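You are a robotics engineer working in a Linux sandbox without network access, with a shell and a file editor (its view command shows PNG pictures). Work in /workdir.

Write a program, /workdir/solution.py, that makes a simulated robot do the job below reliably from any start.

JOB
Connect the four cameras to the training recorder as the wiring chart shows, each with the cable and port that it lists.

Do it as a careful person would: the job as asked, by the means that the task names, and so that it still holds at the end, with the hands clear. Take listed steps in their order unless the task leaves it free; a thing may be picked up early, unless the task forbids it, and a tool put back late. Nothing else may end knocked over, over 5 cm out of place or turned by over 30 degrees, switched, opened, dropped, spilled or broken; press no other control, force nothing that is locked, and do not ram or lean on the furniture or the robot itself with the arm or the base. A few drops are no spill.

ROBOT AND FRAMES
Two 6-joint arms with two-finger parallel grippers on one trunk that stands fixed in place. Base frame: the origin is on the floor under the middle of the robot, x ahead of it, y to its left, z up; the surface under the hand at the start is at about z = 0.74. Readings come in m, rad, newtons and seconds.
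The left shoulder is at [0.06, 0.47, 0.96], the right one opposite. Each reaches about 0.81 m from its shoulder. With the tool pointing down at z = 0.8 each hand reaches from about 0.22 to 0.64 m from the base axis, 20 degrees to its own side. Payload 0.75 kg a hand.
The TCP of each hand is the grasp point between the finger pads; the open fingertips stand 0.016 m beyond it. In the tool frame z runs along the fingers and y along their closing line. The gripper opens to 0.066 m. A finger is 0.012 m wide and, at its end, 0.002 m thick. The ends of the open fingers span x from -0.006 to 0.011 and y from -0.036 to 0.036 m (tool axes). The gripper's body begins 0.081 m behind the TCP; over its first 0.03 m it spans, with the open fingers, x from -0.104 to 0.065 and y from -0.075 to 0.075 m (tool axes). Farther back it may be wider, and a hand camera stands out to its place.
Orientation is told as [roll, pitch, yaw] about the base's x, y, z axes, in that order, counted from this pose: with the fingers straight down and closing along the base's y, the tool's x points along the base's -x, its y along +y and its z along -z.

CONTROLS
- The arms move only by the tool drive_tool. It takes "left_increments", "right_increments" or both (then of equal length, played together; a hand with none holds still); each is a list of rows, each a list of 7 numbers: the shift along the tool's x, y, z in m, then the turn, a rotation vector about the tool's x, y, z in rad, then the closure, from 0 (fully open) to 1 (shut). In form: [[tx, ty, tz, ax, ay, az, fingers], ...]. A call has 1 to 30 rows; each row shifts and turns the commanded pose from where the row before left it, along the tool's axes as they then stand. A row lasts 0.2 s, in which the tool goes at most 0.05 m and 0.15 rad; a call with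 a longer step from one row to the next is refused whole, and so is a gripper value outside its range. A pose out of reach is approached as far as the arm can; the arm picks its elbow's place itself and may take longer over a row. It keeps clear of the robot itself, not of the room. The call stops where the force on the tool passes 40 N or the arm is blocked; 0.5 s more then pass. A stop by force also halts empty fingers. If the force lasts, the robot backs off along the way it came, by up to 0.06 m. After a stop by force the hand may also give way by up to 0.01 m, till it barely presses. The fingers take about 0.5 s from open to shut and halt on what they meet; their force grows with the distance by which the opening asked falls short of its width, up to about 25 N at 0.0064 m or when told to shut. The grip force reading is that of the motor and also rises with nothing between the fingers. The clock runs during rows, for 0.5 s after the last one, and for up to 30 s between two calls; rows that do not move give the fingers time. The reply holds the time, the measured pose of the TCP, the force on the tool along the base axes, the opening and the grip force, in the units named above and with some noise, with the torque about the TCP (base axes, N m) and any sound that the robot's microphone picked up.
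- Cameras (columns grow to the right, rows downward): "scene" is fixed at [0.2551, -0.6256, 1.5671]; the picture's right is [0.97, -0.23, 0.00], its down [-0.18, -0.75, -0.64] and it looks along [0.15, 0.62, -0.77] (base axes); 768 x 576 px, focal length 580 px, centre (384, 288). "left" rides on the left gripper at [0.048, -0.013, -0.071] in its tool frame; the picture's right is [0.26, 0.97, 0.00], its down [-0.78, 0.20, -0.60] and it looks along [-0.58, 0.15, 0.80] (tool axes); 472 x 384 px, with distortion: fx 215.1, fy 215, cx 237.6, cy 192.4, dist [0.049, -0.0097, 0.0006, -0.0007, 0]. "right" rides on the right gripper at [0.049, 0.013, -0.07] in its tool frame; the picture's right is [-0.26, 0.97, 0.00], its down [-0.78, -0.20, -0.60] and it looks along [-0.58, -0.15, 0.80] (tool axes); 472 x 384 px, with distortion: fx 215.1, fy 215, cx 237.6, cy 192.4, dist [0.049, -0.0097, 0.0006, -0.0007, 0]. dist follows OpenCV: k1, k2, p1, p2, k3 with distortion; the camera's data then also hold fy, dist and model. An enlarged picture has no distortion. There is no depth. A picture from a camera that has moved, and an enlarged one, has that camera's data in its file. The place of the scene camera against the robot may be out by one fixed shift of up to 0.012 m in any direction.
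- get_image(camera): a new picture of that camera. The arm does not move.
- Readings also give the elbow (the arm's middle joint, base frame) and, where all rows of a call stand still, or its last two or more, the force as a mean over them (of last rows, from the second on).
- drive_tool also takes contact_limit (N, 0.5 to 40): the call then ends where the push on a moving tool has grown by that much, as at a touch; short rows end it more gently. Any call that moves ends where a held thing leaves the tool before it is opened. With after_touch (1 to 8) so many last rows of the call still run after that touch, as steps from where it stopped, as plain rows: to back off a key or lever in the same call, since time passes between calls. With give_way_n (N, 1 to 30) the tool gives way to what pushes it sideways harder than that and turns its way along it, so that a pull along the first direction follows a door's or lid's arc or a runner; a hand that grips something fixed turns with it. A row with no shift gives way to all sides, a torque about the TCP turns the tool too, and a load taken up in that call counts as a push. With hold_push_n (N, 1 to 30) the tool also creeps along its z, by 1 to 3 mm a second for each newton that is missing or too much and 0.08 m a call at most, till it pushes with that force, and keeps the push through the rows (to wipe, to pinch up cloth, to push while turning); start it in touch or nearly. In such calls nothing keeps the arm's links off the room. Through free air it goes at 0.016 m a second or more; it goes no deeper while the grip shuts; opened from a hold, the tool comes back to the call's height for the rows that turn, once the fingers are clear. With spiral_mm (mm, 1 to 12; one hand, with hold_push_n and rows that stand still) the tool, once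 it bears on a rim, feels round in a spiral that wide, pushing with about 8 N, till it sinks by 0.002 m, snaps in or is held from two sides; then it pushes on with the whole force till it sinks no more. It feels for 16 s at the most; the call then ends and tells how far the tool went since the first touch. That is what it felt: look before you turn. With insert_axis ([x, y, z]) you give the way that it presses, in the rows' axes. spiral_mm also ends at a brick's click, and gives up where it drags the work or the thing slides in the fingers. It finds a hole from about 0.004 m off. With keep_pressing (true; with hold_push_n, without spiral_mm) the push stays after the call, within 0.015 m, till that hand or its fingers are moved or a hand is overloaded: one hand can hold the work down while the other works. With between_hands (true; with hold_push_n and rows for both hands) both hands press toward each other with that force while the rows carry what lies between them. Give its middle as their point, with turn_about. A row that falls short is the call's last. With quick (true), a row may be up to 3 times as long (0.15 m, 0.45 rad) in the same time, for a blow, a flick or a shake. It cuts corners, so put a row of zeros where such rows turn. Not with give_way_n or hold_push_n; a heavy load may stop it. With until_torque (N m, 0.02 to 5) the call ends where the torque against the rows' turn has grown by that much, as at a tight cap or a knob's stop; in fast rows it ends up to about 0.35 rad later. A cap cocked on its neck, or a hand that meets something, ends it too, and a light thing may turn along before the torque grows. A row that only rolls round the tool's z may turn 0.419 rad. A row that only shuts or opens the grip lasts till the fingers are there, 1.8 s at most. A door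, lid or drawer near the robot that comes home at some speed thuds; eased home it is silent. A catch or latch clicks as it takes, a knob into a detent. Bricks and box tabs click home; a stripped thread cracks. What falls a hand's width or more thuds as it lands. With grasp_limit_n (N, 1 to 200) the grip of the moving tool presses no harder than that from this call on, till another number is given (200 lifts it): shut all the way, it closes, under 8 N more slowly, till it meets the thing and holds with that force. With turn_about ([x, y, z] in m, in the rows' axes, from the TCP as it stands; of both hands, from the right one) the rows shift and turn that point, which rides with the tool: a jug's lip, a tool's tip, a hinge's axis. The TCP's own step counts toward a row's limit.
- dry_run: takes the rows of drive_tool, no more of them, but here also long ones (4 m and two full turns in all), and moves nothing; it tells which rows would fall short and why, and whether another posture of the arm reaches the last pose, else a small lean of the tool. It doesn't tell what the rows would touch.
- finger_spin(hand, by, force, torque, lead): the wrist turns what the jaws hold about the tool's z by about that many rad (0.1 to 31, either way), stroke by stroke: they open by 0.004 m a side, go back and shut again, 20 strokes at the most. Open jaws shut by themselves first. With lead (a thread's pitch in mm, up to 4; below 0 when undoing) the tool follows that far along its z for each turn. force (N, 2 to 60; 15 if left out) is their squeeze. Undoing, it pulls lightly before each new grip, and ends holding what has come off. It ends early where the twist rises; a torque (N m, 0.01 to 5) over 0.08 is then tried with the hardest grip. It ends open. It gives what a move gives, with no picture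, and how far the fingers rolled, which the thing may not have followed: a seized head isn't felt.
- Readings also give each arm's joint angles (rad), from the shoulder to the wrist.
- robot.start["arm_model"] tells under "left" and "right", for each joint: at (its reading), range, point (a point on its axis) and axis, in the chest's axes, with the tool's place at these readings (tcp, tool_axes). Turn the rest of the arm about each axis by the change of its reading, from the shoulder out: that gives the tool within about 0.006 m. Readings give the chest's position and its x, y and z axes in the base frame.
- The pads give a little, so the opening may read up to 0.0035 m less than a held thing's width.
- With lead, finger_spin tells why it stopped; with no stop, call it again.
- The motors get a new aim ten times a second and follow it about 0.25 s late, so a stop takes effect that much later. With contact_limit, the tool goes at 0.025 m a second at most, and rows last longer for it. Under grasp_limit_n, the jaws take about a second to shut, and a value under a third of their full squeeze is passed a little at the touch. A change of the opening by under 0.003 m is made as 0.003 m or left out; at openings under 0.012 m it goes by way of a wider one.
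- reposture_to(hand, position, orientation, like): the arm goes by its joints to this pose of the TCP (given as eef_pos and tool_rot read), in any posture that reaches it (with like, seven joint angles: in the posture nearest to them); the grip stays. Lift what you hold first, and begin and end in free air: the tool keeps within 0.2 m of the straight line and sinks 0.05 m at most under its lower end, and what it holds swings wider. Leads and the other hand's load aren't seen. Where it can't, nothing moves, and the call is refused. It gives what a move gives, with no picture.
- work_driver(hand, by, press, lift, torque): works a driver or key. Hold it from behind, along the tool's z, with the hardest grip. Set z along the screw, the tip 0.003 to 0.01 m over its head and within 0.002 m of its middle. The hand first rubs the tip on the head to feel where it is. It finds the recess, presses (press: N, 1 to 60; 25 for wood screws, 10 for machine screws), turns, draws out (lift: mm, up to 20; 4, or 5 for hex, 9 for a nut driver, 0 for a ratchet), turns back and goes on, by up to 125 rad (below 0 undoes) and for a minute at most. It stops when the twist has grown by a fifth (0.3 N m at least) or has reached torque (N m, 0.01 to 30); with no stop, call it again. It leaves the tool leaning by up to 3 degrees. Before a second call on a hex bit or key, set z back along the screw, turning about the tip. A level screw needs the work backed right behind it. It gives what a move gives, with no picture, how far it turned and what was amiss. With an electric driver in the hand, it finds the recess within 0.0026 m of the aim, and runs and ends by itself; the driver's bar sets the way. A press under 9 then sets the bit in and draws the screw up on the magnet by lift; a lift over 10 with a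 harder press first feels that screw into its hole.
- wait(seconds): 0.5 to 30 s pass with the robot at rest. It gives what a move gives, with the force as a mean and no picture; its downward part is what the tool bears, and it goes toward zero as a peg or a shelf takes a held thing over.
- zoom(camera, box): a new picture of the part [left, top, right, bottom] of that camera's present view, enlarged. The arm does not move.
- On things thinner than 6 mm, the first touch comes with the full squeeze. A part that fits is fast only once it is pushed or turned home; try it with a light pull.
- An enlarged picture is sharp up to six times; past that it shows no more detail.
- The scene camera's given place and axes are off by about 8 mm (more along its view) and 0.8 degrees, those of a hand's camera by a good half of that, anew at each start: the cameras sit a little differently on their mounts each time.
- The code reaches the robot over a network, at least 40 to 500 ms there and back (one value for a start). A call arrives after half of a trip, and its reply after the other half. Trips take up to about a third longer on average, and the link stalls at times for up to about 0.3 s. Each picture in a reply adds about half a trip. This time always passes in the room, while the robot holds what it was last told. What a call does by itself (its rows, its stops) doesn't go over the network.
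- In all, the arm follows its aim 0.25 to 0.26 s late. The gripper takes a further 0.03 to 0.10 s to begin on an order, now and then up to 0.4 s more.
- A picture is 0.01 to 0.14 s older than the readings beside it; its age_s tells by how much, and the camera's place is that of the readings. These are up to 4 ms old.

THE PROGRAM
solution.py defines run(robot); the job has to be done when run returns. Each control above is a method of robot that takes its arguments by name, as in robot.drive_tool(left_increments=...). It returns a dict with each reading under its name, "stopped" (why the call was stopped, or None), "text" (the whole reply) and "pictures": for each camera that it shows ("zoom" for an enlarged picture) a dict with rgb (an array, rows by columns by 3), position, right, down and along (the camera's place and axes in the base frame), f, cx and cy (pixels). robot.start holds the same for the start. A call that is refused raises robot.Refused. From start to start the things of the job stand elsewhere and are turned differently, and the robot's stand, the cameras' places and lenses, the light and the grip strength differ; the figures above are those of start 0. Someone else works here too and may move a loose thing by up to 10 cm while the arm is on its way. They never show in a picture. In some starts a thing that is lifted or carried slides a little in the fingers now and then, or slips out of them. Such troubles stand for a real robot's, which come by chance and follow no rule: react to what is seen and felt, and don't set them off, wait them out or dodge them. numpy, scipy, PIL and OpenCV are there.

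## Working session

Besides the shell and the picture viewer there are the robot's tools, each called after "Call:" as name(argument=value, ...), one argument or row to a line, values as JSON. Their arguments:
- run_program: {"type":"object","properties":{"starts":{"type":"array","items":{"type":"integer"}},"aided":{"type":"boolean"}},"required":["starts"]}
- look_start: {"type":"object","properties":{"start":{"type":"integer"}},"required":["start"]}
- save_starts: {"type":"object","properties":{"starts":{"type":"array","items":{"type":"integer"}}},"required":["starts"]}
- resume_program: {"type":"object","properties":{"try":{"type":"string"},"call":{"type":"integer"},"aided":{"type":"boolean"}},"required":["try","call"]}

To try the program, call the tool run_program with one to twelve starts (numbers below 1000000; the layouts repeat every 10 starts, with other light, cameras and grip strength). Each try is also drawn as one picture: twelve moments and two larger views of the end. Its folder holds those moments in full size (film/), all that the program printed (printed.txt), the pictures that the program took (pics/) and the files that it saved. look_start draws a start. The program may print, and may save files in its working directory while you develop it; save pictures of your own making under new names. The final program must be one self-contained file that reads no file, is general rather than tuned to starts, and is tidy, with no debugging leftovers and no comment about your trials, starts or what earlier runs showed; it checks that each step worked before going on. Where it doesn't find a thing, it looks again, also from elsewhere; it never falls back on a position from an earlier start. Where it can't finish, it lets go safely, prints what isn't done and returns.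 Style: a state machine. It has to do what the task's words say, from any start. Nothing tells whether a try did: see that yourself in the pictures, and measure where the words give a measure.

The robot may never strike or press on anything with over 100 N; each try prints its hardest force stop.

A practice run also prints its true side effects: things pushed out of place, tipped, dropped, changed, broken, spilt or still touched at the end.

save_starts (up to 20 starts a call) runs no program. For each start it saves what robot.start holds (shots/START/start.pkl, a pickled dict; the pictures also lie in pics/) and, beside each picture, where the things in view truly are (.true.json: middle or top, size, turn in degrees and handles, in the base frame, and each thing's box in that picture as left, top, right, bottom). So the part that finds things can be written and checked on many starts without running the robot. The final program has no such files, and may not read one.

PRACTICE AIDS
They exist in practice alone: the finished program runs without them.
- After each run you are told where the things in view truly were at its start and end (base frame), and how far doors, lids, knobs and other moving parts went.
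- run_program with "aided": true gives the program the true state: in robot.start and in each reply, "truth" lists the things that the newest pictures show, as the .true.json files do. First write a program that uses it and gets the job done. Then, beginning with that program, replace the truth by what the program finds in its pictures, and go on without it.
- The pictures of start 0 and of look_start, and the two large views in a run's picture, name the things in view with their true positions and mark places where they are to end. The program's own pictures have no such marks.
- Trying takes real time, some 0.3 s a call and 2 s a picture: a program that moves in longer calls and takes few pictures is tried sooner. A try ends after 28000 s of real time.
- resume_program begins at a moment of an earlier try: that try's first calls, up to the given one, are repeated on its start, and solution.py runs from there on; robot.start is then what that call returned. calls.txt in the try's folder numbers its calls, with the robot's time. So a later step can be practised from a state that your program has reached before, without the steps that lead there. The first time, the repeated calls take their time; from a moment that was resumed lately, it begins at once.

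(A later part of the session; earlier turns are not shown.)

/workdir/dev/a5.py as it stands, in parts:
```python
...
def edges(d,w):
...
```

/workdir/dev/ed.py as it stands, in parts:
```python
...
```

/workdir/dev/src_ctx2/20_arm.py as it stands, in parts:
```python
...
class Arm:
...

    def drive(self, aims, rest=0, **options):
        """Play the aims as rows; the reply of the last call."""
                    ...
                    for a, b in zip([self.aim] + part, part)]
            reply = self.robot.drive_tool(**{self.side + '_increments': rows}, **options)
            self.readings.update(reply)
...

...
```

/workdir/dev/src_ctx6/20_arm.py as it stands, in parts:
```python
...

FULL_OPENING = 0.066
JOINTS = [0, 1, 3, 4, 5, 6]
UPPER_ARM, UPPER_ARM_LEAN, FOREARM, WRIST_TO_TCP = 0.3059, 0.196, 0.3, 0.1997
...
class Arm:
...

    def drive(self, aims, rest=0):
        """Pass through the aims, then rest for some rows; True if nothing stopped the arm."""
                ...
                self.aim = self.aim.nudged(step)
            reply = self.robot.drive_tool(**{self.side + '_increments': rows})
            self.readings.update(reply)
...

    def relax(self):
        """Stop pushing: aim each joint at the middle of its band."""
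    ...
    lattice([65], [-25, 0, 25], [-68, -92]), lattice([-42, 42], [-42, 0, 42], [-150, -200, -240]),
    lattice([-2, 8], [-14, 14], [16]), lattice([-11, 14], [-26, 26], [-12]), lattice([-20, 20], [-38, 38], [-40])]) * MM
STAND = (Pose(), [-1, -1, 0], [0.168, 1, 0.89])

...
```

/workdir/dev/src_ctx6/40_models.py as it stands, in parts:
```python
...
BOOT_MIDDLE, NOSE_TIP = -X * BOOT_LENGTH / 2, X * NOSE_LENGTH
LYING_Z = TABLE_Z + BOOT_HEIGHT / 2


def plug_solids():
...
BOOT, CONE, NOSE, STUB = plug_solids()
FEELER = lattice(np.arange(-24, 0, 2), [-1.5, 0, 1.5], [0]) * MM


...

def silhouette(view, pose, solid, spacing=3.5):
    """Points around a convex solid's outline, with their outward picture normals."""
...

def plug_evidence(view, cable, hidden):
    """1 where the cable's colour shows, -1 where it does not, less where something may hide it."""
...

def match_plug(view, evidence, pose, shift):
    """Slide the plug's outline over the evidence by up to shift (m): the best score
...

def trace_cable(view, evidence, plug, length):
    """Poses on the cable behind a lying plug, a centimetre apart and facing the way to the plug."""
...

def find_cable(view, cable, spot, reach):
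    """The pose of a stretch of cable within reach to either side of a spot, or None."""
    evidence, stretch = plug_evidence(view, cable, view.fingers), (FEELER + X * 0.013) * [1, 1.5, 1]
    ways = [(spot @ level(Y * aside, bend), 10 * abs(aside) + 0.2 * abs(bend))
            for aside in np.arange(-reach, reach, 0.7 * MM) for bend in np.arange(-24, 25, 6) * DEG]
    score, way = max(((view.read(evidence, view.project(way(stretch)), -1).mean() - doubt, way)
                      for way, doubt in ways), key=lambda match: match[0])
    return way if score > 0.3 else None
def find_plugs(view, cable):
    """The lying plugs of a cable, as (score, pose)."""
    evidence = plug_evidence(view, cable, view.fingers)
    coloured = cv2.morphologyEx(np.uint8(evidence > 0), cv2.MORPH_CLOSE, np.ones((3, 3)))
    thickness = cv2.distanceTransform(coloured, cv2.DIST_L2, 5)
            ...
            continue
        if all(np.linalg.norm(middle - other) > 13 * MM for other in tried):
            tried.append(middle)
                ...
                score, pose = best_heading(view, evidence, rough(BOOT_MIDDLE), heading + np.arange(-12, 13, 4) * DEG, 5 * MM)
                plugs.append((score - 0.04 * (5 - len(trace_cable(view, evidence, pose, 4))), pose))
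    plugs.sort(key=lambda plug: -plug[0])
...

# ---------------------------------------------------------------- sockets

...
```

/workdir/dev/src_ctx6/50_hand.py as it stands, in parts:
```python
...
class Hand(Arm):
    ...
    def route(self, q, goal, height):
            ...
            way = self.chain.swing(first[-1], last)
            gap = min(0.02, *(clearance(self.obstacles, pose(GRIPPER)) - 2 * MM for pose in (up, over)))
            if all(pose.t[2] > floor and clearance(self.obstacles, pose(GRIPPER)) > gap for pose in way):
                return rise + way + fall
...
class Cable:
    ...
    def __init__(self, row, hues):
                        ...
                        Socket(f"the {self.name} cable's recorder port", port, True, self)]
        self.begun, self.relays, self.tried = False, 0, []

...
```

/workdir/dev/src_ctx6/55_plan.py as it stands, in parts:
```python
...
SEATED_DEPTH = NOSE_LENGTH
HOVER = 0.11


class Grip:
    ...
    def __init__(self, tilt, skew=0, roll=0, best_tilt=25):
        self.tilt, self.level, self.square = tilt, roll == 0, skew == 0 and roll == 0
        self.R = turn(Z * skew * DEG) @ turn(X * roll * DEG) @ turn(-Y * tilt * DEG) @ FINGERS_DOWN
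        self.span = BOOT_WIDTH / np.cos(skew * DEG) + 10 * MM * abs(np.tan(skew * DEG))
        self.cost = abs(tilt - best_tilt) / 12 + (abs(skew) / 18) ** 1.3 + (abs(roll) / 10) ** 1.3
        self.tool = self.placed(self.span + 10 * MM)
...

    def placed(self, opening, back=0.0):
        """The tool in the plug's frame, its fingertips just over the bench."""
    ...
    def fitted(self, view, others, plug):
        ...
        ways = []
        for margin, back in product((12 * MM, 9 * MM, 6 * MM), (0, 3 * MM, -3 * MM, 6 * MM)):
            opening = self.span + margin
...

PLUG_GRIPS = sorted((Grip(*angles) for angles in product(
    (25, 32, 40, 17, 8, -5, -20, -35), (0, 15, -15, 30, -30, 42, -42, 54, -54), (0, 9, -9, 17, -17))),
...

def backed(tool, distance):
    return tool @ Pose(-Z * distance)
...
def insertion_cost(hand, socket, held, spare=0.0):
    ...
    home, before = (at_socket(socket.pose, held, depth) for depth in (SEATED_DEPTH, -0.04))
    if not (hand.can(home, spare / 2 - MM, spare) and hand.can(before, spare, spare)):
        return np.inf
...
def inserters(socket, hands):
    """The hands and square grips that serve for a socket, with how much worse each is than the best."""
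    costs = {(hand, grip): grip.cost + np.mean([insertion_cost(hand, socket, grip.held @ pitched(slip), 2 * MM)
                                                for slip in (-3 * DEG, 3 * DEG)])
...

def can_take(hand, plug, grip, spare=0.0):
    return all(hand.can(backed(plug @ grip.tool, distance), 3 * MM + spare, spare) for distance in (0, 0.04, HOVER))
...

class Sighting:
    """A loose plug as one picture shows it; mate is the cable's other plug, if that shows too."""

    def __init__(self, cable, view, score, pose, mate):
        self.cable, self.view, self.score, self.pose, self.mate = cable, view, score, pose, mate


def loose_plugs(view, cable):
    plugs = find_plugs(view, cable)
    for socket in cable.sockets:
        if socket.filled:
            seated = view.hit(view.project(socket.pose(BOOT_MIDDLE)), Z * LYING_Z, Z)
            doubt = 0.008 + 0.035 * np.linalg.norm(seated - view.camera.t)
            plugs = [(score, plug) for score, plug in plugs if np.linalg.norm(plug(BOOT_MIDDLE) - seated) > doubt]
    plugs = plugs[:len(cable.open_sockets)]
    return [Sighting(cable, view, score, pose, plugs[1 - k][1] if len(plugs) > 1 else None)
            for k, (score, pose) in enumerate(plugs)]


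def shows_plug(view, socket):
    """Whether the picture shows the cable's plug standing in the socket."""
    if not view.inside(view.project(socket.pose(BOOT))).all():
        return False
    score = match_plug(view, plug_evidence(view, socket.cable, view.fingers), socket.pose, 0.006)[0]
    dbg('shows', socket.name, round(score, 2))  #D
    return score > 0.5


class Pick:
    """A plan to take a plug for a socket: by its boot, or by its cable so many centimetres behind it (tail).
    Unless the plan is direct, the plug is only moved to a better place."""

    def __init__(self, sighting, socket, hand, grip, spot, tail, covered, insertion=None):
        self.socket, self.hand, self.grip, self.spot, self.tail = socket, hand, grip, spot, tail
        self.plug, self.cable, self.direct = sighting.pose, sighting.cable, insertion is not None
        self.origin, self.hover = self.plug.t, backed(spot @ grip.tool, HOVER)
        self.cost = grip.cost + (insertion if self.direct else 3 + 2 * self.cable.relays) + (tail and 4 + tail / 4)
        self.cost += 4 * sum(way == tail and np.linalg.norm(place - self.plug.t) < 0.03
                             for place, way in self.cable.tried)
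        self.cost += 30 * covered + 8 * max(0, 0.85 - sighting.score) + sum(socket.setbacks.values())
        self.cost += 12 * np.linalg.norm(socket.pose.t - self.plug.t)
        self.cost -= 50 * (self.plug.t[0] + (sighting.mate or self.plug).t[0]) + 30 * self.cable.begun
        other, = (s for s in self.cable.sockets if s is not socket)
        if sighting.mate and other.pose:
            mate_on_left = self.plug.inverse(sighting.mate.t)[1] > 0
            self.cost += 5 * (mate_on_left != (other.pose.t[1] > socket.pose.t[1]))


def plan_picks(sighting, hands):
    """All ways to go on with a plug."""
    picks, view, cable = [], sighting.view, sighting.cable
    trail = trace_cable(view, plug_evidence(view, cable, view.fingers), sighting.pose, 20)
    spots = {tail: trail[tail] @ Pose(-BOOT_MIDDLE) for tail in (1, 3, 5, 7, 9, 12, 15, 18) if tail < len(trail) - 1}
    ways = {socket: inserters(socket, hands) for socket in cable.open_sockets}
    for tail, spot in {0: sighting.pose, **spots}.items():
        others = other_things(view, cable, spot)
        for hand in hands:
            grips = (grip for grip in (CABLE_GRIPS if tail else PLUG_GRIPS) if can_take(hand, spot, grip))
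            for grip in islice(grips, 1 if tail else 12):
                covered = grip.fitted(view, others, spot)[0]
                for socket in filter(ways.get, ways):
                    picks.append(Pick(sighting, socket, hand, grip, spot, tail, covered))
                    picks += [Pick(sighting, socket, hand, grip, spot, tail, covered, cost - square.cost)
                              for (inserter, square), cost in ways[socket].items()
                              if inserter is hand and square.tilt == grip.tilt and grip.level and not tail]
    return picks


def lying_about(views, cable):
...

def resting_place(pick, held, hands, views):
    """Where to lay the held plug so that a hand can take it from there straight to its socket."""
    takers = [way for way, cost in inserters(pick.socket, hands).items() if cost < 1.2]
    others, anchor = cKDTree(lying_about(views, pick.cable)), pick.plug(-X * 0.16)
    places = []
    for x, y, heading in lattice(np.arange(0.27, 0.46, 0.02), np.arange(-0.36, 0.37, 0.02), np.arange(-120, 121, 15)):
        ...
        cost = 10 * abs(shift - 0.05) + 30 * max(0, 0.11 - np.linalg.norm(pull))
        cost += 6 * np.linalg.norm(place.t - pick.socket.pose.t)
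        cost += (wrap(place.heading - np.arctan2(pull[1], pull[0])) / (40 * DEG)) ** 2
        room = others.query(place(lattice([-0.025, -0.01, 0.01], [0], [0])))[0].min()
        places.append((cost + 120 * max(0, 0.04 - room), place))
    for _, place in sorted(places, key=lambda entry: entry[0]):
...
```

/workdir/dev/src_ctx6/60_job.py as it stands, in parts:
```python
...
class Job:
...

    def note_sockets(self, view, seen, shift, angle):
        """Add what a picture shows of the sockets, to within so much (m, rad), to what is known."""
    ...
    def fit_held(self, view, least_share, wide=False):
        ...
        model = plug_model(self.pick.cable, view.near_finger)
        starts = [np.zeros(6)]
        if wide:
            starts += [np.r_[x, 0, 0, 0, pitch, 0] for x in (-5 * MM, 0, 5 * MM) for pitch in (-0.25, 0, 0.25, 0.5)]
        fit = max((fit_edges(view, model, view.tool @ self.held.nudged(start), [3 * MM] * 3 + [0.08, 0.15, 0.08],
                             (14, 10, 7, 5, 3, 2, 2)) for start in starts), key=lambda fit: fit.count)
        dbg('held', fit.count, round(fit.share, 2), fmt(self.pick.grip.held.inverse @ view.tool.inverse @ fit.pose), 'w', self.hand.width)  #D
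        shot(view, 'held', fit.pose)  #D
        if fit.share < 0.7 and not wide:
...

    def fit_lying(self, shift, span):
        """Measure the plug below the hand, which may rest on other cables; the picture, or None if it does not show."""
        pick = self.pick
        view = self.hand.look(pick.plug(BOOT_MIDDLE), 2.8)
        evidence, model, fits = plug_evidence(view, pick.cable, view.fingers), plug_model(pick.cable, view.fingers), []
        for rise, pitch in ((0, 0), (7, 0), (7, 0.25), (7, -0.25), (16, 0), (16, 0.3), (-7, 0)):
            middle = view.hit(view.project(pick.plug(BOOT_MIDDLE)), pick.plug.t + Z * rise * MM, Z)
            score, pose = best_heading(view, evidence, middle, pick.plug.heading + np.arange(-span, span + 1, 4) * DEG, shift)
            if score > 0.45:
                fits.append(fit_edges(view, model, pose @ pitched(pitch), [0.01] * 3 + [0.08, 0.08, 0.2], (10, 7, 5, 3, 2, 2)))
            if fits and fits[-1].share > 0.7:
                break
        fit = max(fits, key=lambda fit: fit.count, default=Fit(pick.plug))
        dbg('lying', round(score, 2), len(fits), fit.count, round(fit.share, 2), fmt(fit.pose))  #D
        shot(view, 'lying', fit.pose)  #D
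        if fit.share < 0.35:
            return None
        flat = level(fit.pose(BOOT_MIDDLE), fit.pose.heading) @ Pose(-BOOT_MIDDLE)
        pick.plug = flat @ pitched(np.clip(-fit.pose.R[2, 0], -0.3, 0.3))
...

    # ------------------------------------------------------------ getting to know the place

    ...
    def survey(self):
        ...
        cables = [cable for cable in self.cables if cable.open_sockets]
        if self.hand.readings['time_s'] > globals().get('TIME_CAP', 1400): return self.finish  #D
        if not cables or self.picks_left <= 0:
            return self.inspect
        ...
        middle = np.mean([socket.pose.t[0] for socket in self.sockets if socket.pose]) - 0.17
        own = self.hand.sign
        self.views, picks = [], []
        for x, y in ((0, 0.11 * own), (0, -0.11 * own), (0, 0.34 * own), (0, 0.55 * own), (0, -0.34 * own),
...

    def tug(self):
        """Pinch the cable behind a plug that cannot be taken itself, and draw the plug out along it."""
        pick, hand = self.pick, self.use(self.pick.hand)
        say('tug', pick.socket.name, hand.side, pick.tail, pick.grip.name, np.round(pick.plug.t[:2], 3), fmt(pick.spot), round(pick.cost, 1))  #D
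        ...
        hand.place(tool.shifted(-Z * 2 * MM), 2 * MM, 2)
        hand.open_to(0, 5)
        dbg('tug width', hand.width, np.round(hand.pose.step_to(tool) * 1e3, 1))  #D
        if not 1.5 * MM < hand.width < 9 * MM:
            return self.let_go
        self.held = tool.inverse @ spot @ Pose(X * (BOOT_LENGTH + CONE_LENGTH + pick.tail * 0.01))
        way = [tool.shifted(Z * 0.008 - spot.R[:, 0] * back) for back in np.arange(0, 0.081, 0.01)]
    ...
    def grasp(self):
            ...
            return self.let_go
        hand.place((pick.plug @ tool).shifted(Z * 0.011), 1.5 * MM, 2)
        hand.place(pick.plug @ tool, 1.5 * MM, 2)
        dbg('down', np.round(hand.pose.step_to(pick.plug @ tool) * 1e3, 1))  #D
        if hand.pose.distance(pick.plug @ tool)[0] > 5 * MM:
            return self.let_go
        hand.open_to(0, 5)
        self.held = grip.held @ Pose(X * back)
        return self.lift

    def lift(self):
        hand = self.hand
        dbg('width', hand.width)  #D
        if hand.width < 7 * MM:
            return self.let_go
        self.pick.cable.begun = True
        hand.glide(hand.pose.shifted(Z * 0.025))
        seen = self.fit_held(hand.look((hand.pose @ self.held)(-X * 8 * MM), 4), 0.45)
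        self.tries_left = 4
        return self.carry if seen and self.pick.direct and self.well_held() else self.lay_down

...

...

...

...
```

View /tmp/m.png

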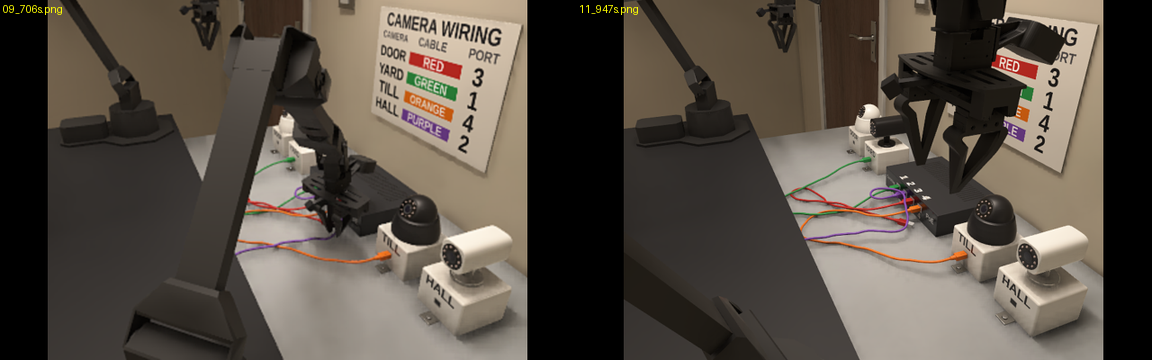

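```bash
cd /workdir && grep -v "cpu\|survey" runs/031_start101/dbg.txt | awk -F'[][]' '$2>=251 && $2<=327' | cut -c1-130 | grep -v "##" | head -24; cat > dev/b5.py <<'E'
exec(open('/workdir/dev/lib.py').read())
for run,idx in (('031_start104',(144,163,538,763)),('031_start103',(474,510,575,709,394)),('031_start102',(126,128,86))):
    R=Replay(run)
    for i in idx:
        if R.log[i-1][0]!='zoom': print(i,'no');continue
        v=R.view(i); c=R.cable(i); model=plug_model(c,v.fingers)
        for sc,p in find_plugs(v,c)[:1]:
            out=[]
            mid=v.hit(v.project(p(BOOT_MIDDLE)),Z*(LYING_Z+2*MM),Z)
            for roll in (0,35,-35,75):
                s=level(mid,p.heading)@Pose(R=turn(X*roll*DEG))@Pose(-BOOT_MIDDLE)
                f=fit_edges(v,model,s,[0.01]*3+[0.3,0.08,0.2],(7,5,3,2,2))
                e=Rotation.from_matrix(f.pose.R).as_euler('ZYX',degrees=True)
                out.append(f'{f.count:3d} {f.share:.2f} r{e[2]:4.0f} z{f.pose(BOOT_MIDDLE)[2]*1e3-740:3.0f}')
            print(i,round(sc,2),'sat',round(float(np.median(v.saturation[v.mask(p(BOOT))])),2),'|',' | '.join(out))
E
python3 dev/b5.py;  f(){ ls runs/$1/v/* | awk -F'/' -v a=$2 -v b=$3 '{split($4,x,"_"); if (x[1]+0>=a && x[1]+0<=b) print}'; }; python3 dev/mont.py /tmp/m.png 4 0.45 0 $(f 031_start101 255 259 | head -2) $(f 031_start101 303 306 | head -2) $(f 031_start102 125 128 | head -2) $(f 031_start103 474 479 | head -2)
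```

```text
[253] grasp the red cable's recorder port (32, -15, 0) True [241.8 110.2 745.5] ypr [-88.   0.   0.]
[255] lying 0.93 1 121 0.87 [241.7 108.3 744.6] ypr [-88.5   0.1   0.1]
[255] opening 0.023018067022990876 -0.003 0.051352195
[257] lying 0.92 1 190 0.96 [242.  108.5 745.1] ypr [-88.4   0.2   0.1]
[260] down [ 7.5 -3.2  4.4 12.1 17.8 -3.7]
[268] grasp the red cable's recorder port (32, -15, 0) True [243.3 110.3 745.5] ypr [-88.   0.   0.]
[270] lying 0.94 1 129 0.94 [243.5 108.8 745. ] ypr [-87.3   0.1   0.3]
[270] opening 0.023018067022990876 -0.003 0.08
[272] lying 0.92 1 191 0.97 [243.3 108.4 745. ] ypr [-87.3   0.2   0.1]
[275] down [ 7.  -2.8  4.5 12.3 19.6 -5.9]
[288] tug width 0.0039 [ 0.1 -0.5 -2.2  5.1  2.   2.5]
[301] grasp the red cable's recorder port (32, 0, 0) True [263.5 141.4 745.5] ypr [-88.   0.   0.]
[303] lying 0.92 1 128 0.92 [264.  139.9 745.5] ypr [-89.6   0.1  -0.4]
[303] opening 0.022850000000000002 0 0.0
[305] lying 0.95 1 168 0.9 [264.  139.6 745.6] ypr [-89.5   0.4  -0.2]
[308] down [  4.4  -1.    2.5   3.1  10.6 -10. ]
[316] grasp the red cable's recorder port (40, 0, 0) True [264.2 141.3 745.5] ypr [-88.   0.   0.]
[318] lying 0.93 1 108 0.92 [264.1 139.9 745.3] ypr [-89.7   0.4  -0.1]
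[318] opening 0.025849999999999998 0 0.0
[320] lying 0.95 1 159 0.91 [264.3 139.9 745.4] ypr [-89.7   0.5  -0.2]
[322] down [-0.3  0.7  0.  -0.2 -2.4 -2.2]
[323] width 0.013
[325] held 137 0.84 [0.1 0.1 0.4] ypr [-0.   0.1 -0.1] w 0.013
144 0.75 sat 0.64 |  44 0.76 r  21 z  9 |  45 0.76 r  24 z  8 |  57 0.95 r -44 z  7 |  45 0.76 r  45 z  9
163 0.75 sat 0.64 |  44 0.79 r  20 z  9 |  41 0.75 r  23 z  8 |  59 1.00 r -45 z  7 |  47 0.81 r  46 z  9
538 0.81 sat 0.65 |  43 0.70 r  12 z  9 |  46 0.75 r  16 z  7 |  59 1.00 r -53 z  7 |  44 0.73 r  38 z  7
763 0.9 sat 0.33 |  61 0.97 r   2 z  4 |  62 0.98 r  12 z  3 |  53 0.87 r -56 z -0 |  55 0.87 r  71 z  1
474 0.63 sat 0.42 |  32 0.52 r   7 z 12 |  34 0.61 r  25 z  1 |  39 0.68 r -54 z 10 |  28 0.47 r  87 z  9
510 0.76 sat 0.42 |  49 0.74 r  19 z  6 |  58 0.94 r  48 z  8 |  54 0.82 r -44 z  5 |  59 0.94 r  49 z  9
575 0.7 sat 0.42 |  58 0.95 r  37 z  7 |  57 0.95 r  38 z  7 |  49 0.78 r -49 z  7 |  56 0.95 r  39 z  8
709 0.68 sat 0.42 |  48 0.76 r -16 z 12 |  65 1.00 r  35 z 12 |  55 0.83 r -33 z 11 |  50 0.79 r  55 z 12
394 0.79 sat 0.39 |  69 0.99 r   9 z 10 |  66 0.93 r  16 z  9 |  55 0.82 r -46 z  3 |  54 0.78 r  77 z  8
126 0.53 sat 0.22 |   0 0.00 r   0 z  7 |   0 0.00 r  35 z  7 |   0 0.00 r -35 z  7 |   0 0.00 r  75 z  7
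86 0.94 sat 0.63 |  57 0.92 r  -1 z  1 |  56 0.92 r   1 z  2 |  40 0.65 r -48 z  2 |  50 0.79 r  71 z  2
```

View /tmp/m.png

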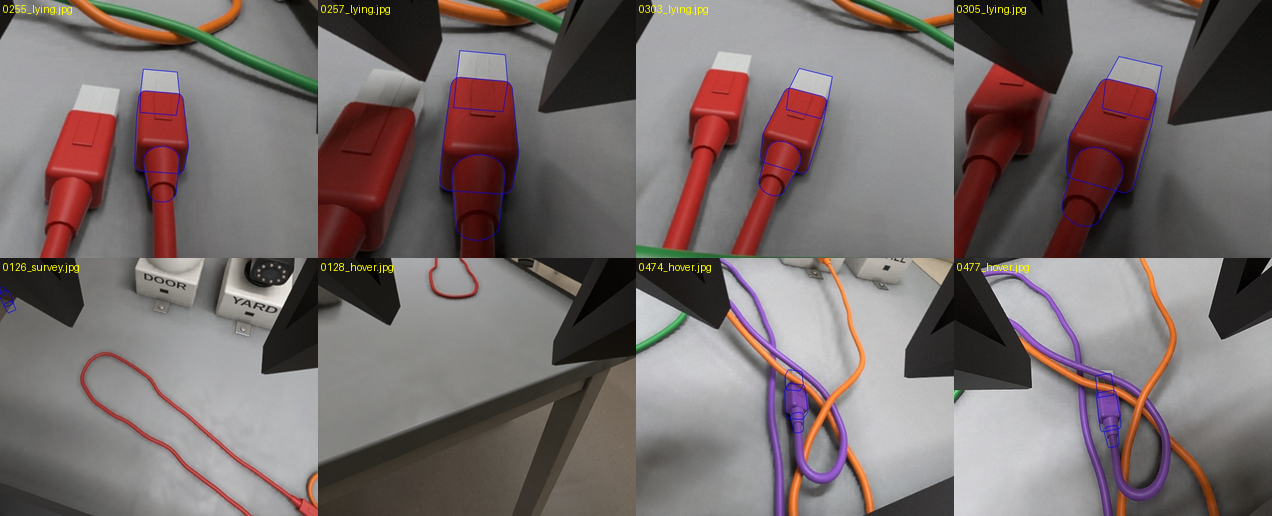

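```bash
cd /workdir && cat > dev/p1.py <<'E'
exec(open('/workdir/dev/ed.py').read())
# ---- arm
sub(A,'''    def drive(self, aims, rest=0):''','''    def drive(self, aims, rest=0, **options):''')
sub(A,'''drive_tool(**{self.side + '_increments': rows})''','''drive_tool(**{self.side + '_increments': rows}, **options)''')
sub(A,'''    def relax(self):''','''    def pinch(self, force=FULL_SQUEEZE):
        self.closure = 1.0
        self.drive([], 5, grasp_limit_n=force)

    def relax(self):''')
sub(A,'''FULL_OPENING = 0.066
''','''FULL_OPENING, FULL_SQUEEZE = 0.066, 200
''')
sub(A,'''    lattice([-2, 8], [-14, 14], [16]), lattice([-11, 14], [-26, 26], [-12]), lattice([-20, 20], [-38, 38], [-40])]) * MM
STAND = (Pose(), [-1, -1, 0], [0.168, 1, 0.89])''','''    *(lattice([-2 - 0.331 * up, 8 + 0.209 * up], [-14 - 0.43 * up, 14 + 0.43 * up], [16 - up]) for up in range(0, 57, 7))]) * MM
LADEN_GRIPPER = np.vstack([GRIPPER, [-0.02, 0, 0.024]])
STAND_X = 0.168
STAND = (Pose(), [-1, -1, 0], [STAND_X, 1, 0.89])''')
sub(H,'''            gap = min(0.02, *(clearance(self.obstacles, pose(GRIPPER)) - 2 * MM for pose in (up, over)))
            if all(pose.t[2] > floor and clearance(self.obstacles, pose(GRIPPER)) > gap for pose in way):''','''            gap = min(0.02, *(clearance(self.obstacles, pose(LADEN_GRIPPER)) - 2 * MM for pose in (up, over)))
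            if all(pose.t[2] > floor and clearance(self.obstacles, pose(LADEN_GRIPPER)) > gap for pose in way):''')
sub(H,'''        self.begun, self.relays, self.tried = False, 0, []''','''        self.begun, self.tried, self.laid = False, [], []''')
# ---- models
cut(M,'def plug_evidence','def match_plug','''def plug_evidence(view, cable):
    """1 where the cable's colour shows, -1 where it does not, less where something may hide it."""
    evidence = np.where(cable.pixels(view), 1.0, np.where(view.coloured, -0.3, -1.0))
    return np.float32(np.where(view.fingers, 0, evidence))


def bench_evidence(views, cable):
    """A function that gives the best evidence for the cable at points, from several pictures."""
    images = [plug_evidence(view, cable) for view in views]
    return lambda points: np.max([view.read(image, view.project(points), -1) for view, image in zip(views, images)], 0)


''')
cut(M,'def trace_cable','def find_cable','''def trace_cable(evidence, plug, length):
    """Poses on the cable behind a plug, a centimetre apart and facing the way to the plug.
    The trace passes under other cables, and keeps off the way it has come."""
    poses, sure = [plug @ Pose(-X * (BOOT_LENGTH + CONE_LENGTH))], 1
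    while len(poses) <= min(length, sure + 4):
        points = poses[-1](FEELERS)
        found = evidence(points)
        if len(poses) > 6:
            found = np.where(cKDTree([pose.t for pose in poses[:-4]]).query(points)[0] < 5 * MM, np.minimum(found, 0), found)
        scores = found.mean(1) - 0.2 * np.abs(BENDS)
        if scores.max() < -0.6:
            break
        step = poses[-1] @ level([0, 0, 0], BENDS[scores.argmax()]) @ Pose(-X * 0.01)
        poses.append(step.shifted(-Z * np.clip(step.t[2] - LYING_Z, 0, 2.7 * MM)))
        sure = len(poses) if scores.max() > 0.1 else sure
    return poses[:sure]


''')
sub(M,'''FEELER = lattice(np.arange(-24, 0, 2), [-1.5, 0, 1.5], [0]) * MM
''','''FEELER, BENDS = lattice(np.arange(-24, 0, 2), [-1.5, 0, 1.5], [0]) * MM, np.arange(-40, 41, 4) * DEG
FEELERS = np.array([FEELER @ turn(Z * bend).T for bend in BENDS])
''')
sub(M,'''def silhouette(''','''def rolled(angle):
    """A plug's turn about its own length."""
    return Pose(R=turn(X * angle))


def roll_of(plug):
    """How far a plug is rolled from lying flat."""
    return wrap(2 * np.arctan2(plug.R[2, 1], plug.R[2, 2])) / 2


def silhouette(''')
sub(M,'''    evidence, stretch = plug_evidence(view, cable, view.fingers), (FEELER''','''    evidence, stretch = bench_evidence([view], cable), (FEELER''')
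sub(M,'''    score, way = max(((view.read(evidence, view.project(way(stretch)), -1).mean() - doubt, way)
                      for way, doubt in ways), key=lambda match: match[0])''','''    score, way = max(((evidence(way(stretch)).mean() - doubt, way) for way, doubt in ways), key=lambda match: match[0])''')
sub(M,'''    evidence = plug_evidence(view, cable, view.fingers)
    coloured''','''    evidence, on_bench = plug_evidence(view, cable), bench_evidence([view], cable)
    coloured''')
sub(M,'''        if all(np.linalg.norm(middle - other) > 13 * MM for other in tried):''','''        vivid = np.median(view.saturation[max(row - 3, 0):row + 4, max(column - 3, 0):column + 4]) > VIVID
        if vivid and all(np.linalg.norm(middle - other) > 13 * MM for other in tried):''')
sub(M,'''len(trace_cable(view, evidence, pose, 4))''','''len(trace_cable(on_bench, pose, 4))''')
sub(M,'''LYING_Z = TABLE_Z + BOOT_HEIGHT / 2
''','''LYING_Z = TABLE_Z + BOOT_HEIGHT / 2
VIVID = 0.27
''')
sub(M,'''# ---------------------------------------------------------------- sockets''','''def fit_plug(view, cable, rough, shift, span):
    """Measure a loose plug within shift (m) and span (degrees) of a rough pose. It may be rolled, or rest on cables."""
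    evidence, model, best = plug_evidence(view, cable), plug_model(cable, view.fingers), Fit(rough)
    for rise, pitch in ((0, 0), (7, 0), (7, 0.25), (7, -0.25), (16, 0), (16, 0.3), (-7, 0)):
        middle = view.hit(view.project(rough(BOOT_MIDDLE)), rough.t + Z * rise * MM, Z)
        score, pose = best_heading(view, evidence, middle, rough.heading + np.arange(-span, span + 1, 4) * DEG, shift)
        for roll in (0, 35, -35, 80) if score > 0.45 else ():
            fit = fit_edges(view, model, pose @ pitched(pitch) @ rolled(roll * DEG),
                            [0.01] * 3 + [0.2, 0.08, 0.2], (10, 7, 5, 3, 2, 2))
            best = fit if fit.count > 1.07 * best.count else best
        if best.share > 0.7:
            break
    return best


# ---------------------------------------------------------------- sockets''')
# ---- plan
sub(P,'''        self.tilt, self.level, self.square = tilt, roll == 0, skew == 0 and roll == 0''','''        self.tilt, self.roll, self.square = tilt, roll * DEG, skew == 0 and roll == 0''')
sub(P,'''(abs(roll) / 10) ** 1.3''','''(abs(roll) / 20) ** 1.3''')
sub(P,'''    def placed(self''','''    def cost_at(self, roll):
        """What the grip costs on a plug that is rolled so far. Fingers far askew would jam on its edges."""
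        askew = abs(wrap(4 * (roll - self.roll))) / 4
        return self.cost + (askew / (14 * DEG)) ** 1.3 + 3 * (abs(roll - self.roll) > 45 * DEG) + 20 * (askew > 24 * DEG)

    def placed(self''')
sub(P,'''(0, 3 * MM, -3 * MM, 6 * MM)):''','''(0, 3 * MM, 6 * MM, -3 * MM * (self.tilt > 22))):''')
cut(P,'PLUG_GRIPS =','def backed','''PLUG_GRIPS = [Grip(tilt, skew, roll) for tilt, skew, roll in product(
    (25, 32, 40, 21, 17, 8, -5, -20, -35), (0, 15, -15, 30, -30, 42, -42, 54, -54), (0, 9, -9, 17, -17, 26, -26, 35, -35))
    if abs(tilt) + abs(roll) < 68]
CABLE_GRIPS = [Grip(*angles, 8) for angles in product((8, 25, -12, -30), (0, 25, -25), (0, 12, -12))]


''')
sub(P,'''    if not (hand.can(home, spare / 2 - MM, spare) and hand.can(before, spare, spare)):''','''    if not (hand.can(home, spare / 2, spare) and hand.can(before, spare, spare)):''')
cut(P,'    costs = {(hand, grip)','def can_take','''    costs = {(hand, grip): grip.cost + insertion_cost(hand, socket, grip.held, 2 * MM)
             + sum(3 * np.isinf(insertion_cost(hand, socket, grip.held @ pitched(slip))) for slip in (-3 * DEG, 3 * DEG))
             for hand in hands for grip in PLUG_GRIPS if grip.square}
    return {way: cost - min(costs.values()) for way, cost in costs.items() if cost < np.inf}


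''')
cut(P,'class Sighting','def shows_plug','''class Sighting:
    """A cable's loose end: the pose of its plug, or of the last that shows of the cable, and the trail
    behind it. mate is the cable's other plug, if that shows too."""

    def __init__(self, cable, pose, trail, score=0.0, mate=None):
        self.cable, self.pose, self.trail, self.score, self.mate, self.roll = cable, pose, trail, score, mate, 0.0


def loose_plugs(views, cable):
    """The cable's loose plugs that the last of the pictures shows."""
    view, evidence = views[-1], bench_evidence(views, cable)
    plugs = find_plugs(view, cable)
    for socket in cable.sockets:
        if socket.filled:
            seated = view.hit(view.project(socket.pose(BOOT_MIDDLE)), Z * LYING_Z, Z)
            doubt = 0.008 + 0.035 * np.linalg.norm(seated - view.camera.t)
            plugs = [(score, plug) for score, plug in plugs if np.linalg.norm(plug(BOOT_MIDDLE) - seated) > doubt]
    plugs = plugs[:len(cable.open_sockets)]
    return [Sighting(cable, pose, trace_cable(evidence, pose, 20), score, plugs[1 - k][1] if len(plugs) > 1 else None)
            for k, (score, pose) in enumerate(plugs)]


def bench_points(views, chosen):
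    """The points on the bench behind the vivid pixels that chosen(view) marks."""
    pixels = [np.argwhere((chosen(view) & (view.saturation > VIVID) & ~view.fingers)[::3, ::3]) for view in views]
    return np.vstack([view.hit(found[:, ::-1] * 3, Z * LYING_Z, Z) for view, found in zip(views, pixels)])


def hidden_ends(views, cable):
    """Follow the cable from its seated plug, or else from anywhere, to where it ends or passes out of sight."""
    evidence, points = bench_evidence(views, cable), bench_points(views, cable.pixels)
    seated = [socket.pose for socket in cable.sockets if socket.filled]
    starts = seated or [level(point, heading * DEG) @ Pose(X * (BOOT_LENGTH + CONE_LENGTH))
                        for point in points[::len(points) // 8 + 1] for heading in range(0, 360, 60)]
    ends = []
    for trail in sorted((trace_cable(evidence, start, 70) for start in starts), key=len, reverse=True):
        back = [pose @ level([0, 0, 0], np.pi) for pose in trail[18 if seated else 0:][::-1]]
        if len(back) > 5 and all(np.linalg.norm(back[0].t - end.pose.t) > 0.03 for end in ends):
            ends.append(Sighting(cable, back[0], back[3:]))
    return ends[:2]


''')
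sub(P,'''plug_evidence(view, socket.cable, view.fingers)''','''plug_evidence(view, socket.cable)''')
cut(P,'class Pick:','def resting_place','''class Pick:
    """A plan to take a plug for a socket: by its boot, or by its cable so many centimetres behind it (tail).
    Unless the plan is direct, the plug is only moved to a better place."""

    def __init__(self, sighting, socket, hand, grip, spot, tail, cost, direct):
        self.socket, self.hand, self.grip, self.spot, self.tail, self.direct = socket, hand, grip, spot, tail, direct
        self.plug, self.roll, self.cable = sighting.pose, sighting.roll, sighting.cable
        self.origin, self.hover = self.plug.t, backed(spot @ grip.tool, HOVER)
        self.doubt = 8 * max(0, 0.85 - (sighting.score or 0.5)) + sum(
            1.5 + 4 * (way in (tail, None)) for place, way in self.cable.tried if np.linalg.norm(place - self.origin) < 0.03)
        self.cost = cost + self.doubt + (tail and 4 + tail / 4) + (0 if direct else 3 + 2 * len(self.cable.laid))
        self.cost += sum(socket.setbacks.values()) + 12 * np.linalg.norm(socket.pose.t - self.origin)
        self.cost -= 50 * (self.origin[0] + (sighting.mate or self.plug).t[0]) + 30 * self.cable.begun
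        other, = (s for s in self.cable.sockets if s is not socket)
        self.cost += 7 * (socket.framed and not other.filled)
        if sighting.mate and other.pose:
            mate_on_left = self.plug.inverse(sighting.mate.t)[1] > 0
            self.cost += 8 * (mate_on_left != (other.pose.t[1] > socket.pose.t[1]))


def plan_picks(sighting, sockets, hands, views):
    """All ways to go on with a loose end."""
    spots = {tail: sighting.trail[tail] @ Pose(-BOOT_MIDDLE) for tail in TAILS if tail < len(sighting.trail) - 1}
    ways = {socket: inserters(socket, hands) for socket in sockets}
    picks = []
    for tail, spot in ({0: sighting.pose, **spots} if sighting.score else spots).items():
        view = max(views, key=lambda view: view.scale(spot.t) * (view.read(view.fingers, view.project(spot(BOOT)), 1).max() < 1))
        others, roll = other_things(view, sighting.cable, spot), 0 if tail else sighting.roll
        grips = sorted(CABLE_GRIPS if tail else PLUG_GRIPS, key=lambda grip: grip.cost_at(roll))[:250]
        for hand in hands:
            for grip in islice((grip for grip in grips if can_take(hand, spot, grip)), 1 if tail else 14):
                cost = grip.cost_at(roll) + 30 * grip.fitted(view, others, spot)[0]
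                for socket in filter(ways.get, ways):
                    picks.append(Pick(sighting, socket, hand, grip, spot, tail, cost, False))
                    picks += [Pick(sighting, socket, hand, grip, spot, tail, cost + more - square.cost, True)
                              for (inserter, square), more in ways[socket].items() if inserter is hand
                              and square.tilt == grip.tilt and abs(roll - grip.roll) < 45 * DEG and not tail]
    return picks


''')
sub(P,'''HOVER = 0.11
''','''HOVER = 0.11
TAILS = (1, 3, 5, 7, 9, 12, 15, 18, 22, 26)
''')
sub(P,'''    others, anchor = cKDTree(lying_about(views, pick.cable)), pick.plug(-X * 0.16)
''','''    others = cKDTree(np.vstack([np.zeros(3), bench_points(views, lambda view: ~pick.cable.pixels(view))]))
    anchor, seats = pick.plug(-X * 0.16), [socket.pose.t for socket in pick.cable.sockets if socket.filled]
''')
sub(P,'''        cost += 6 * np.linalg.norm(place.t - pick.socket.pose.t)
''','''        cost += 6 * np.linalg.norm(place.t - pick.socket.pose.t)
        cost += sum(100 * max(0, np.linalg.norm(place.t - seat) - 0.45) for seat in seats)
        cost += sum(40 * max(0, 0.08 - np.linalg.norm(place.t - earlier)) for earlier in pick.cable.laid)
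''')
# ---- job
cut(J,'''        starts = [np.zeros(6)]''','''        dbg('held',''','''        starts = [np.zeros(6)]
        if wide:
            starts += [np.r_[x, 0, 0, 0, pitch, 0] for x in (-5 * MM, 0, 5 * MM) for pitch in (-0.25, 0, 0.25, 0.5)]
            starts += [np.r_[0, 0, 0, roll, 0, 0] for roll in (-0.75, -0.4, 0.4, 0.75)]
        fit = max((fit_edges(view, model, view.tool @ self.held.nudged(start), [3 * MM] * 3 + [0.08, 0.15, 0.08],
                             (14, 10, 7, 5, 3, 2, 2)) for start in starts), key=lambda fit: fit.count)
''')
cut(J,'''    def fit_lying''','''    # ------------------------------------------------------------ getting''','''    def fit_lying(self, shift, span):
        """Measure the plug below the hand; the picture, or None if it does not show."""
        pick = self.pick
        view = self.hand.look(pick.plug(BOOT_MIDDLE), 2.8)
        fit = fit_plug(view, pick.cable, pick.plug, shift, span)
        dbg('lying', fit.count, round(fit.share, 2), fmt(fit.pose))  #D
        shot(view, 'lying', fit.pose)  #D
        if fit.share < 0.35:
            return None
        pick.roll = roll_of(fit.pose)
        on_edge = -rolled(pick.roll)(BOOT)[:, 2].min() - BOOT_HEIGHT / 2
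        flat = level(fit.pose(BOOT_MIDDLE) - Z * on_edge, fit.pose.heading) @ Pose(-BOOT_MIDDLE)
        pick.plug = flat @ pitched(np.clip(-fit.pose.R[2, 0], -0.3, 0.3))
        if not can_take(self.hand, pick.plug, pick.grip):
            pick.plug = flat
        return view

''')
cut(J,'''        own = self.hand.sign
''','''    def tug(self):''','''        wanted, own = [cable for cable in cables if cable.begun] or cables, self.hand.sign
        self.views, picks = [], []
        for x, y in ((0, 0.11), (0, -0.11), (-0.1, 0), (0.08, 0), (0, 0.34), (-0.1, 0.25), (0, 0.55),
                     (0, -0.34), (-0.1, -0.25), (0, -0.55)):
            point = np.array([middle + x, y * own, TABLE_Z])
            hand = self.use(self.hands[int(point[1] < 0)] if abs(y) > 0.2 else self.hand)
            lean = np.arctan2(max(0.08 - point[1] * hand.sign, -0.02), 0.4)
            hand.open_to(FULL_OPENING, 0)
            if not hand.go(hand.vantage(point - Y * hand.sign * 0.05, 0.42, 10 * DEG, 0, lean + 7 * DEG)):
                continue
            self.views.append(hand.look(point + X * 0.03, 2.0))
            sightings = [plug for cable in cables for plug in loose_plugs(self.views, cable)]
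            dbg('survey', hand.side, x, y * own, [(s.cable.name, round(s.score, 2), *np.round(s.pose.t[:2], 3), round(s.pose.heading / DEG)) for s in sightings])  #D
            shot(self.views[-1], 'survey', *[s.pose for s in sightings])  #D
            picks += self.plan(sightings)
            if len(self.views) > 1 and any(pick.cable in wanted and pick.doubt < 4 for pick in picks):
                break
        else:
            picks += self.plan([end for cable in wanted if self.views for end in hidden_ends(self.views, cable)])
            dbg('hidden', sorted({(p.cable.name, *np.round(p.origin[:2], 3), p.tail) for p in picks}))  #D
        if not picks:
            self.picks_left -= 10
            return self.inspect
        self.pick = min(picks, key=lambda pick: pick.cost)
        self.tries_left = 3
        return self.tug if self.pick.tail else self.approach

    def approach(self):
        """Hover over the plug, and plan again from the closer view."""
        pick, hand = self.pick, self.use(self.pick.hand)
        say('pick', pick.socket.name, hand.side, pick.grip.name, 'direct' if pick.direct else f'relay{pick.tail}', np.round(pick.plug.t[:2], 3), round(pick.plug.heading / DEG), round(pick.cost, 1))  #D
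        hand.open_to(FULL_OPENING, 0)
        if not hand.go(pick.hover):
            return self.let_go
        view = hand.look(pick.plug(BOOT_MIDDLE), 1.7)
        self.views.append(view)
        sightings = sorted(loose_plugs(self.views, pick.cable), key=lambda s: np.linalg.norm(s.pose.t - pick.plug.t))[:1]
        shot(view, 'hover', *[s.pose for s in sightings])  #D
        for sighting in sightings:
            fit = fit_plug(view, pick.cable, sighting.pose, 3 * MM, 0)
            sighting.roll = roll_of(fit.pose) * (fit.share > 0.6)
            dbg('hover', round(sighting.score, 2), round(fit.share, 2), 'roll', round(sighting.roll / DEG))  #D
        picks = self.plan(sightings, [pick.socket])
        if not picks:
            pick.tail = None
            return self.let_go
        self.pick = min(picks, key=lambda other: other.cost + 1.5 * (other.hand is not hand))
        self.tries_left -= 1
        shift, angle = pick.hover.distance(self.pick.hover)
        if self.pick.tail:
            return self.tug
        if self.pick.hand is not hand or ((angle > 0.7 or shift > 0.08) and self.tries_left > 0):
            return self.approach if self.tries_left >= 0 else self.let_go
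        return self.grasp

''')
sub(J,'''    def note_sockets(''','''    def plan(self, sightings, sockets=None):
        return [pick for sighting in sightings
                for pick in plan_picks(sighting, sockets or sighting.cable.open_sockets, self.hands, self.views)]

    def note_sockets(''')
sub(J,'''        """Pinch the cable behind a plug that cannot be taken itself, and draw the plug out along it."""''','''        """Pinch the cable behind a plug that cannot be taken itself, and draw the plug out along it.
        The pinch is so light that a cable that is fast somewhere slides through it."""''')
sub(J,'''        hand.open_to(0, 5)
        dbg('tug width', hand.width,''','''        hand.pinch(3)
        dbg('tug width', hand.width, hand.readings[hand.side + '_grip_force'],''')
sub(J,'''        self.held = tool.inverse @ spot''','''        pick.cable.begun = True
        self.held = tool.inverse @ spot''')
cut(J,'''        hand.place((pick.plug @ tool).shifted(Z * 0.011)''','''    def give_up''','''        hand.place((pick.plug @ tool).shifted(Z * 0.011), 1.5 * MM, 2)
        hand.place(pick.plug @ tool, 1.5 * MM, 2)
        dbg('down', np.round(hand.pose.step_to(pick.plug @ tool) * 1e3, 1))  #D
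        if hand.pose.distance(pick.plug @ tool)[0] > 4 * MM:
            hand.relax()
            hand.open_to(grip.span + 2 * MM)
            hand.place(pick.plug @ tool, 1.5 * MM, 2)
            hand.relax()
            dbg('down again', np.round(hand.pose.step_to(pick.plug @ tool) * 1e3, 1))  #D
        hand.pinch()
        self.held = grip.held @ Pose(X * back) @ rolled(np.round((pick.roll - grip.roll) / (90 * DEG)) * 90 * DEG)
        return self.lift

    def lift(self):
        """Raise the plug, out from under the stand first, and see how it is held."""
        hand = self.hand
        dbg('width', hand.width)  #D
        if hand.width < 7 * MM:
            return self.let_go
        self.pick.cable.begun = True
        out = X * max(0, STAND_X + 0.03 - (hand.pose @ self.held)(NOSE_TIP)[0])
        hand.move([hand.pose.shifted(out * share + Z * up) for share, up in ((0.5, 0.006), (1, 0.012), (1, 0.025))])
        seen = self.fit_held(hand.look((hand.pose @ self.held)(-X * 8 * MM), 4), 0.45)
        self.tries_left = 4
        return self.carry if seen and self.pick.direct and self.well_held() else self.lay_down

    def lay_down(self):
        """Put the plug where it is easier to take, for this hand or the other, and as upright as the hand can."""
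        hand = self.hand
        roll = 0 if self.pick.tail else self.pick.grip.held.step_to(self.held)[3]
        mended = np.clip(roll, -35 * DEG, 35 * DEG)
        held = self.held @ rolled(mended - roll)
        place = resting_place(self.pick, held, self.hands, self.views)
        self.pick.cable.laid.append(place.t)
        say('lay down', 'back' if place is self.pick.plug else '', fmt(place))  #D
        tool = (place @ held.inverse).shifted(Z * (MM + 8 * MM * abs(mended)))
        if hand.go(tool.shifted(Z * 0.02), CARRY_Z - 0.02):
            hand.glide(tool, 6 * MM)
        return self.let_go

''')
sub(J,'''        socket.filled, socket.cable.relays = True, 0''','''        socket.filled, socket.cable.laid = True, []''')
sub(J,'''        return self.survey if unchecked and self.picks_left > 0 else self.finish''','''        return self.survey if any(cable.open_sockets for cable in self.cables) and self.picks_left > 0 else self.finish''')
sub(J,'''        if self.hand.readings['time_s'] > globals().get('TIME_CAP', 1400): return self.finish  #D
''','''        if self.hand.readings['time_s'] > globals().get('TIME_CAP', 1400): return self.finish  #D
''')
E
python3 dev/p1.py && cat > dev/b6.py <<'E'
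exec(open('/workdir/dev/lib.py').read())
import time
def fix(job):
    for c in job.cables: c.laid=[]
ims=[]
for run,a,b,name in (('031_start101',533,560,'red'),('031_start101',533,560,'purple'),('031_start101',345,372,'purple'),('031_start102',113,127,'orange'),('031_start103',375,392,'purple'),('031_start103',565,574,'purple')):
    R=Replay(run); idx=[n for n,t in R.lines if a<=n<=b and t.startswith('survey')]
    vs=[R.view(i) for i in idx]; J=R.job; fix(J); c=[c for c in J.cables if c.name==name][0]
    t0=time.time(); ends=hidden_ends(vs,c); t1=time.time()
    picks=[p for e in ends for p in plan_picks(e,c.open_sockets,J.hands,vs)]
    print(run,name,len(vs),[(fmt(e.pose),len(e.trail)) for e in ends],[(p.hand.side[0],p.tail,round(p.cost,1)) for p in sorted(picks,key=lambda p:p.cost)[:4]],round(t1-t0,1),round(time.time()-t1,1))
    xs,ys=np.meshgrid(np.arange(0.55,0.1,-0.001),np.arange(0.45,-0.45,-0.001),indexing='ij')
    pts=np.stack([xs,ys,0*xs+LYING_Z],-1); ev=bench_evidence(vs,c)(pts)
    im=np.uint8(np.dstack([(ev+1)*120]*3)).copy(); px=lambda t:(int((0.45-t[1])*1e3),int((0.55-t[0])*1e3))
    for e in ends:
        for p in e.trail: cv2.circle(im,px(p.t),3,(255,0,0),-1)
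        cv2.circle(im,px(e.pose.t),7,(0,255,0),2)
    if picks: cv2.circle(im,px(min(picks,key=lambda p:p.cost).spot(BOOT_MIDDLE)),9,(0,150,255),2)
    ims.append(im)
mont(ims,'/tmp/m.png',2,0.7)
E
python3 dev/b6.py | cut -c1-260
```

```text
031_start101 red 13 [('[477.1  -1.3 745.5] ypr [64.3  0.   0. ]', 50)] [('l', 3, np.float64(-32.5)), ('r', 3, np.float64(-32.5)), ('l', 1, np.float64(-30.9)), ('r', 1, np.float64(-30.9))] 0.1 0.1
031_start101 purple 13 [] [] 0.0 0.0
031_start101 purple 12 [('[181.6 -25.3 745.5] ypr [112.   0.   0.]', 53), ('[ 192.  -148.2  745.5] ypr [136.   0.   0.]', 51)] [('r', 9, np.float64(-3.0)), ('r', 5, np.float64(-2.7)), ('r', 12, np.float64(-2.3)), ('r', 7, np.float64(-2.2))] 0.7 0.2
031_start102 orange 5 [('[498.1 -49.7 745.5] ypr [-0.9  0.   0. ]', 50)] [('l', 15, np.float64(-64.0)), ('l', 12, np.float64(-63.5)), ('l', 18, np.float64(-63.3)), ('l', 22, np.float64(-62.3))] 0.0 0.1
031_start103 purple 7 [('[303.9 -60.6 745.5] ypr [0. 0. 0.]', 68), ('[262.4 -60.8 745.5] ypr [4. 0. 0.]', 68)] [('r', 5, np.float64(-13.3)), ('l', 3, np.float64(-13.3)), ('r', 3, np.float64(-13.3)), ('l', 5, np.float64(-12.0))] 1.0 0.2
031_start103 purple 2 [('[ 360.1 -272.8  745.5] ypr [-136.    0.    0.]', 51), ('[215.1 -99.  745.5] ypr [172.   0.   0.]', 48)] [('r', 3, np.float64(-53.3)), ('r', 5, np.float64(-53.2)), ('r', 7, np.float64(-52.7)), ('r', 9, np.float64(-52.2))] 0.2 0.1
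```

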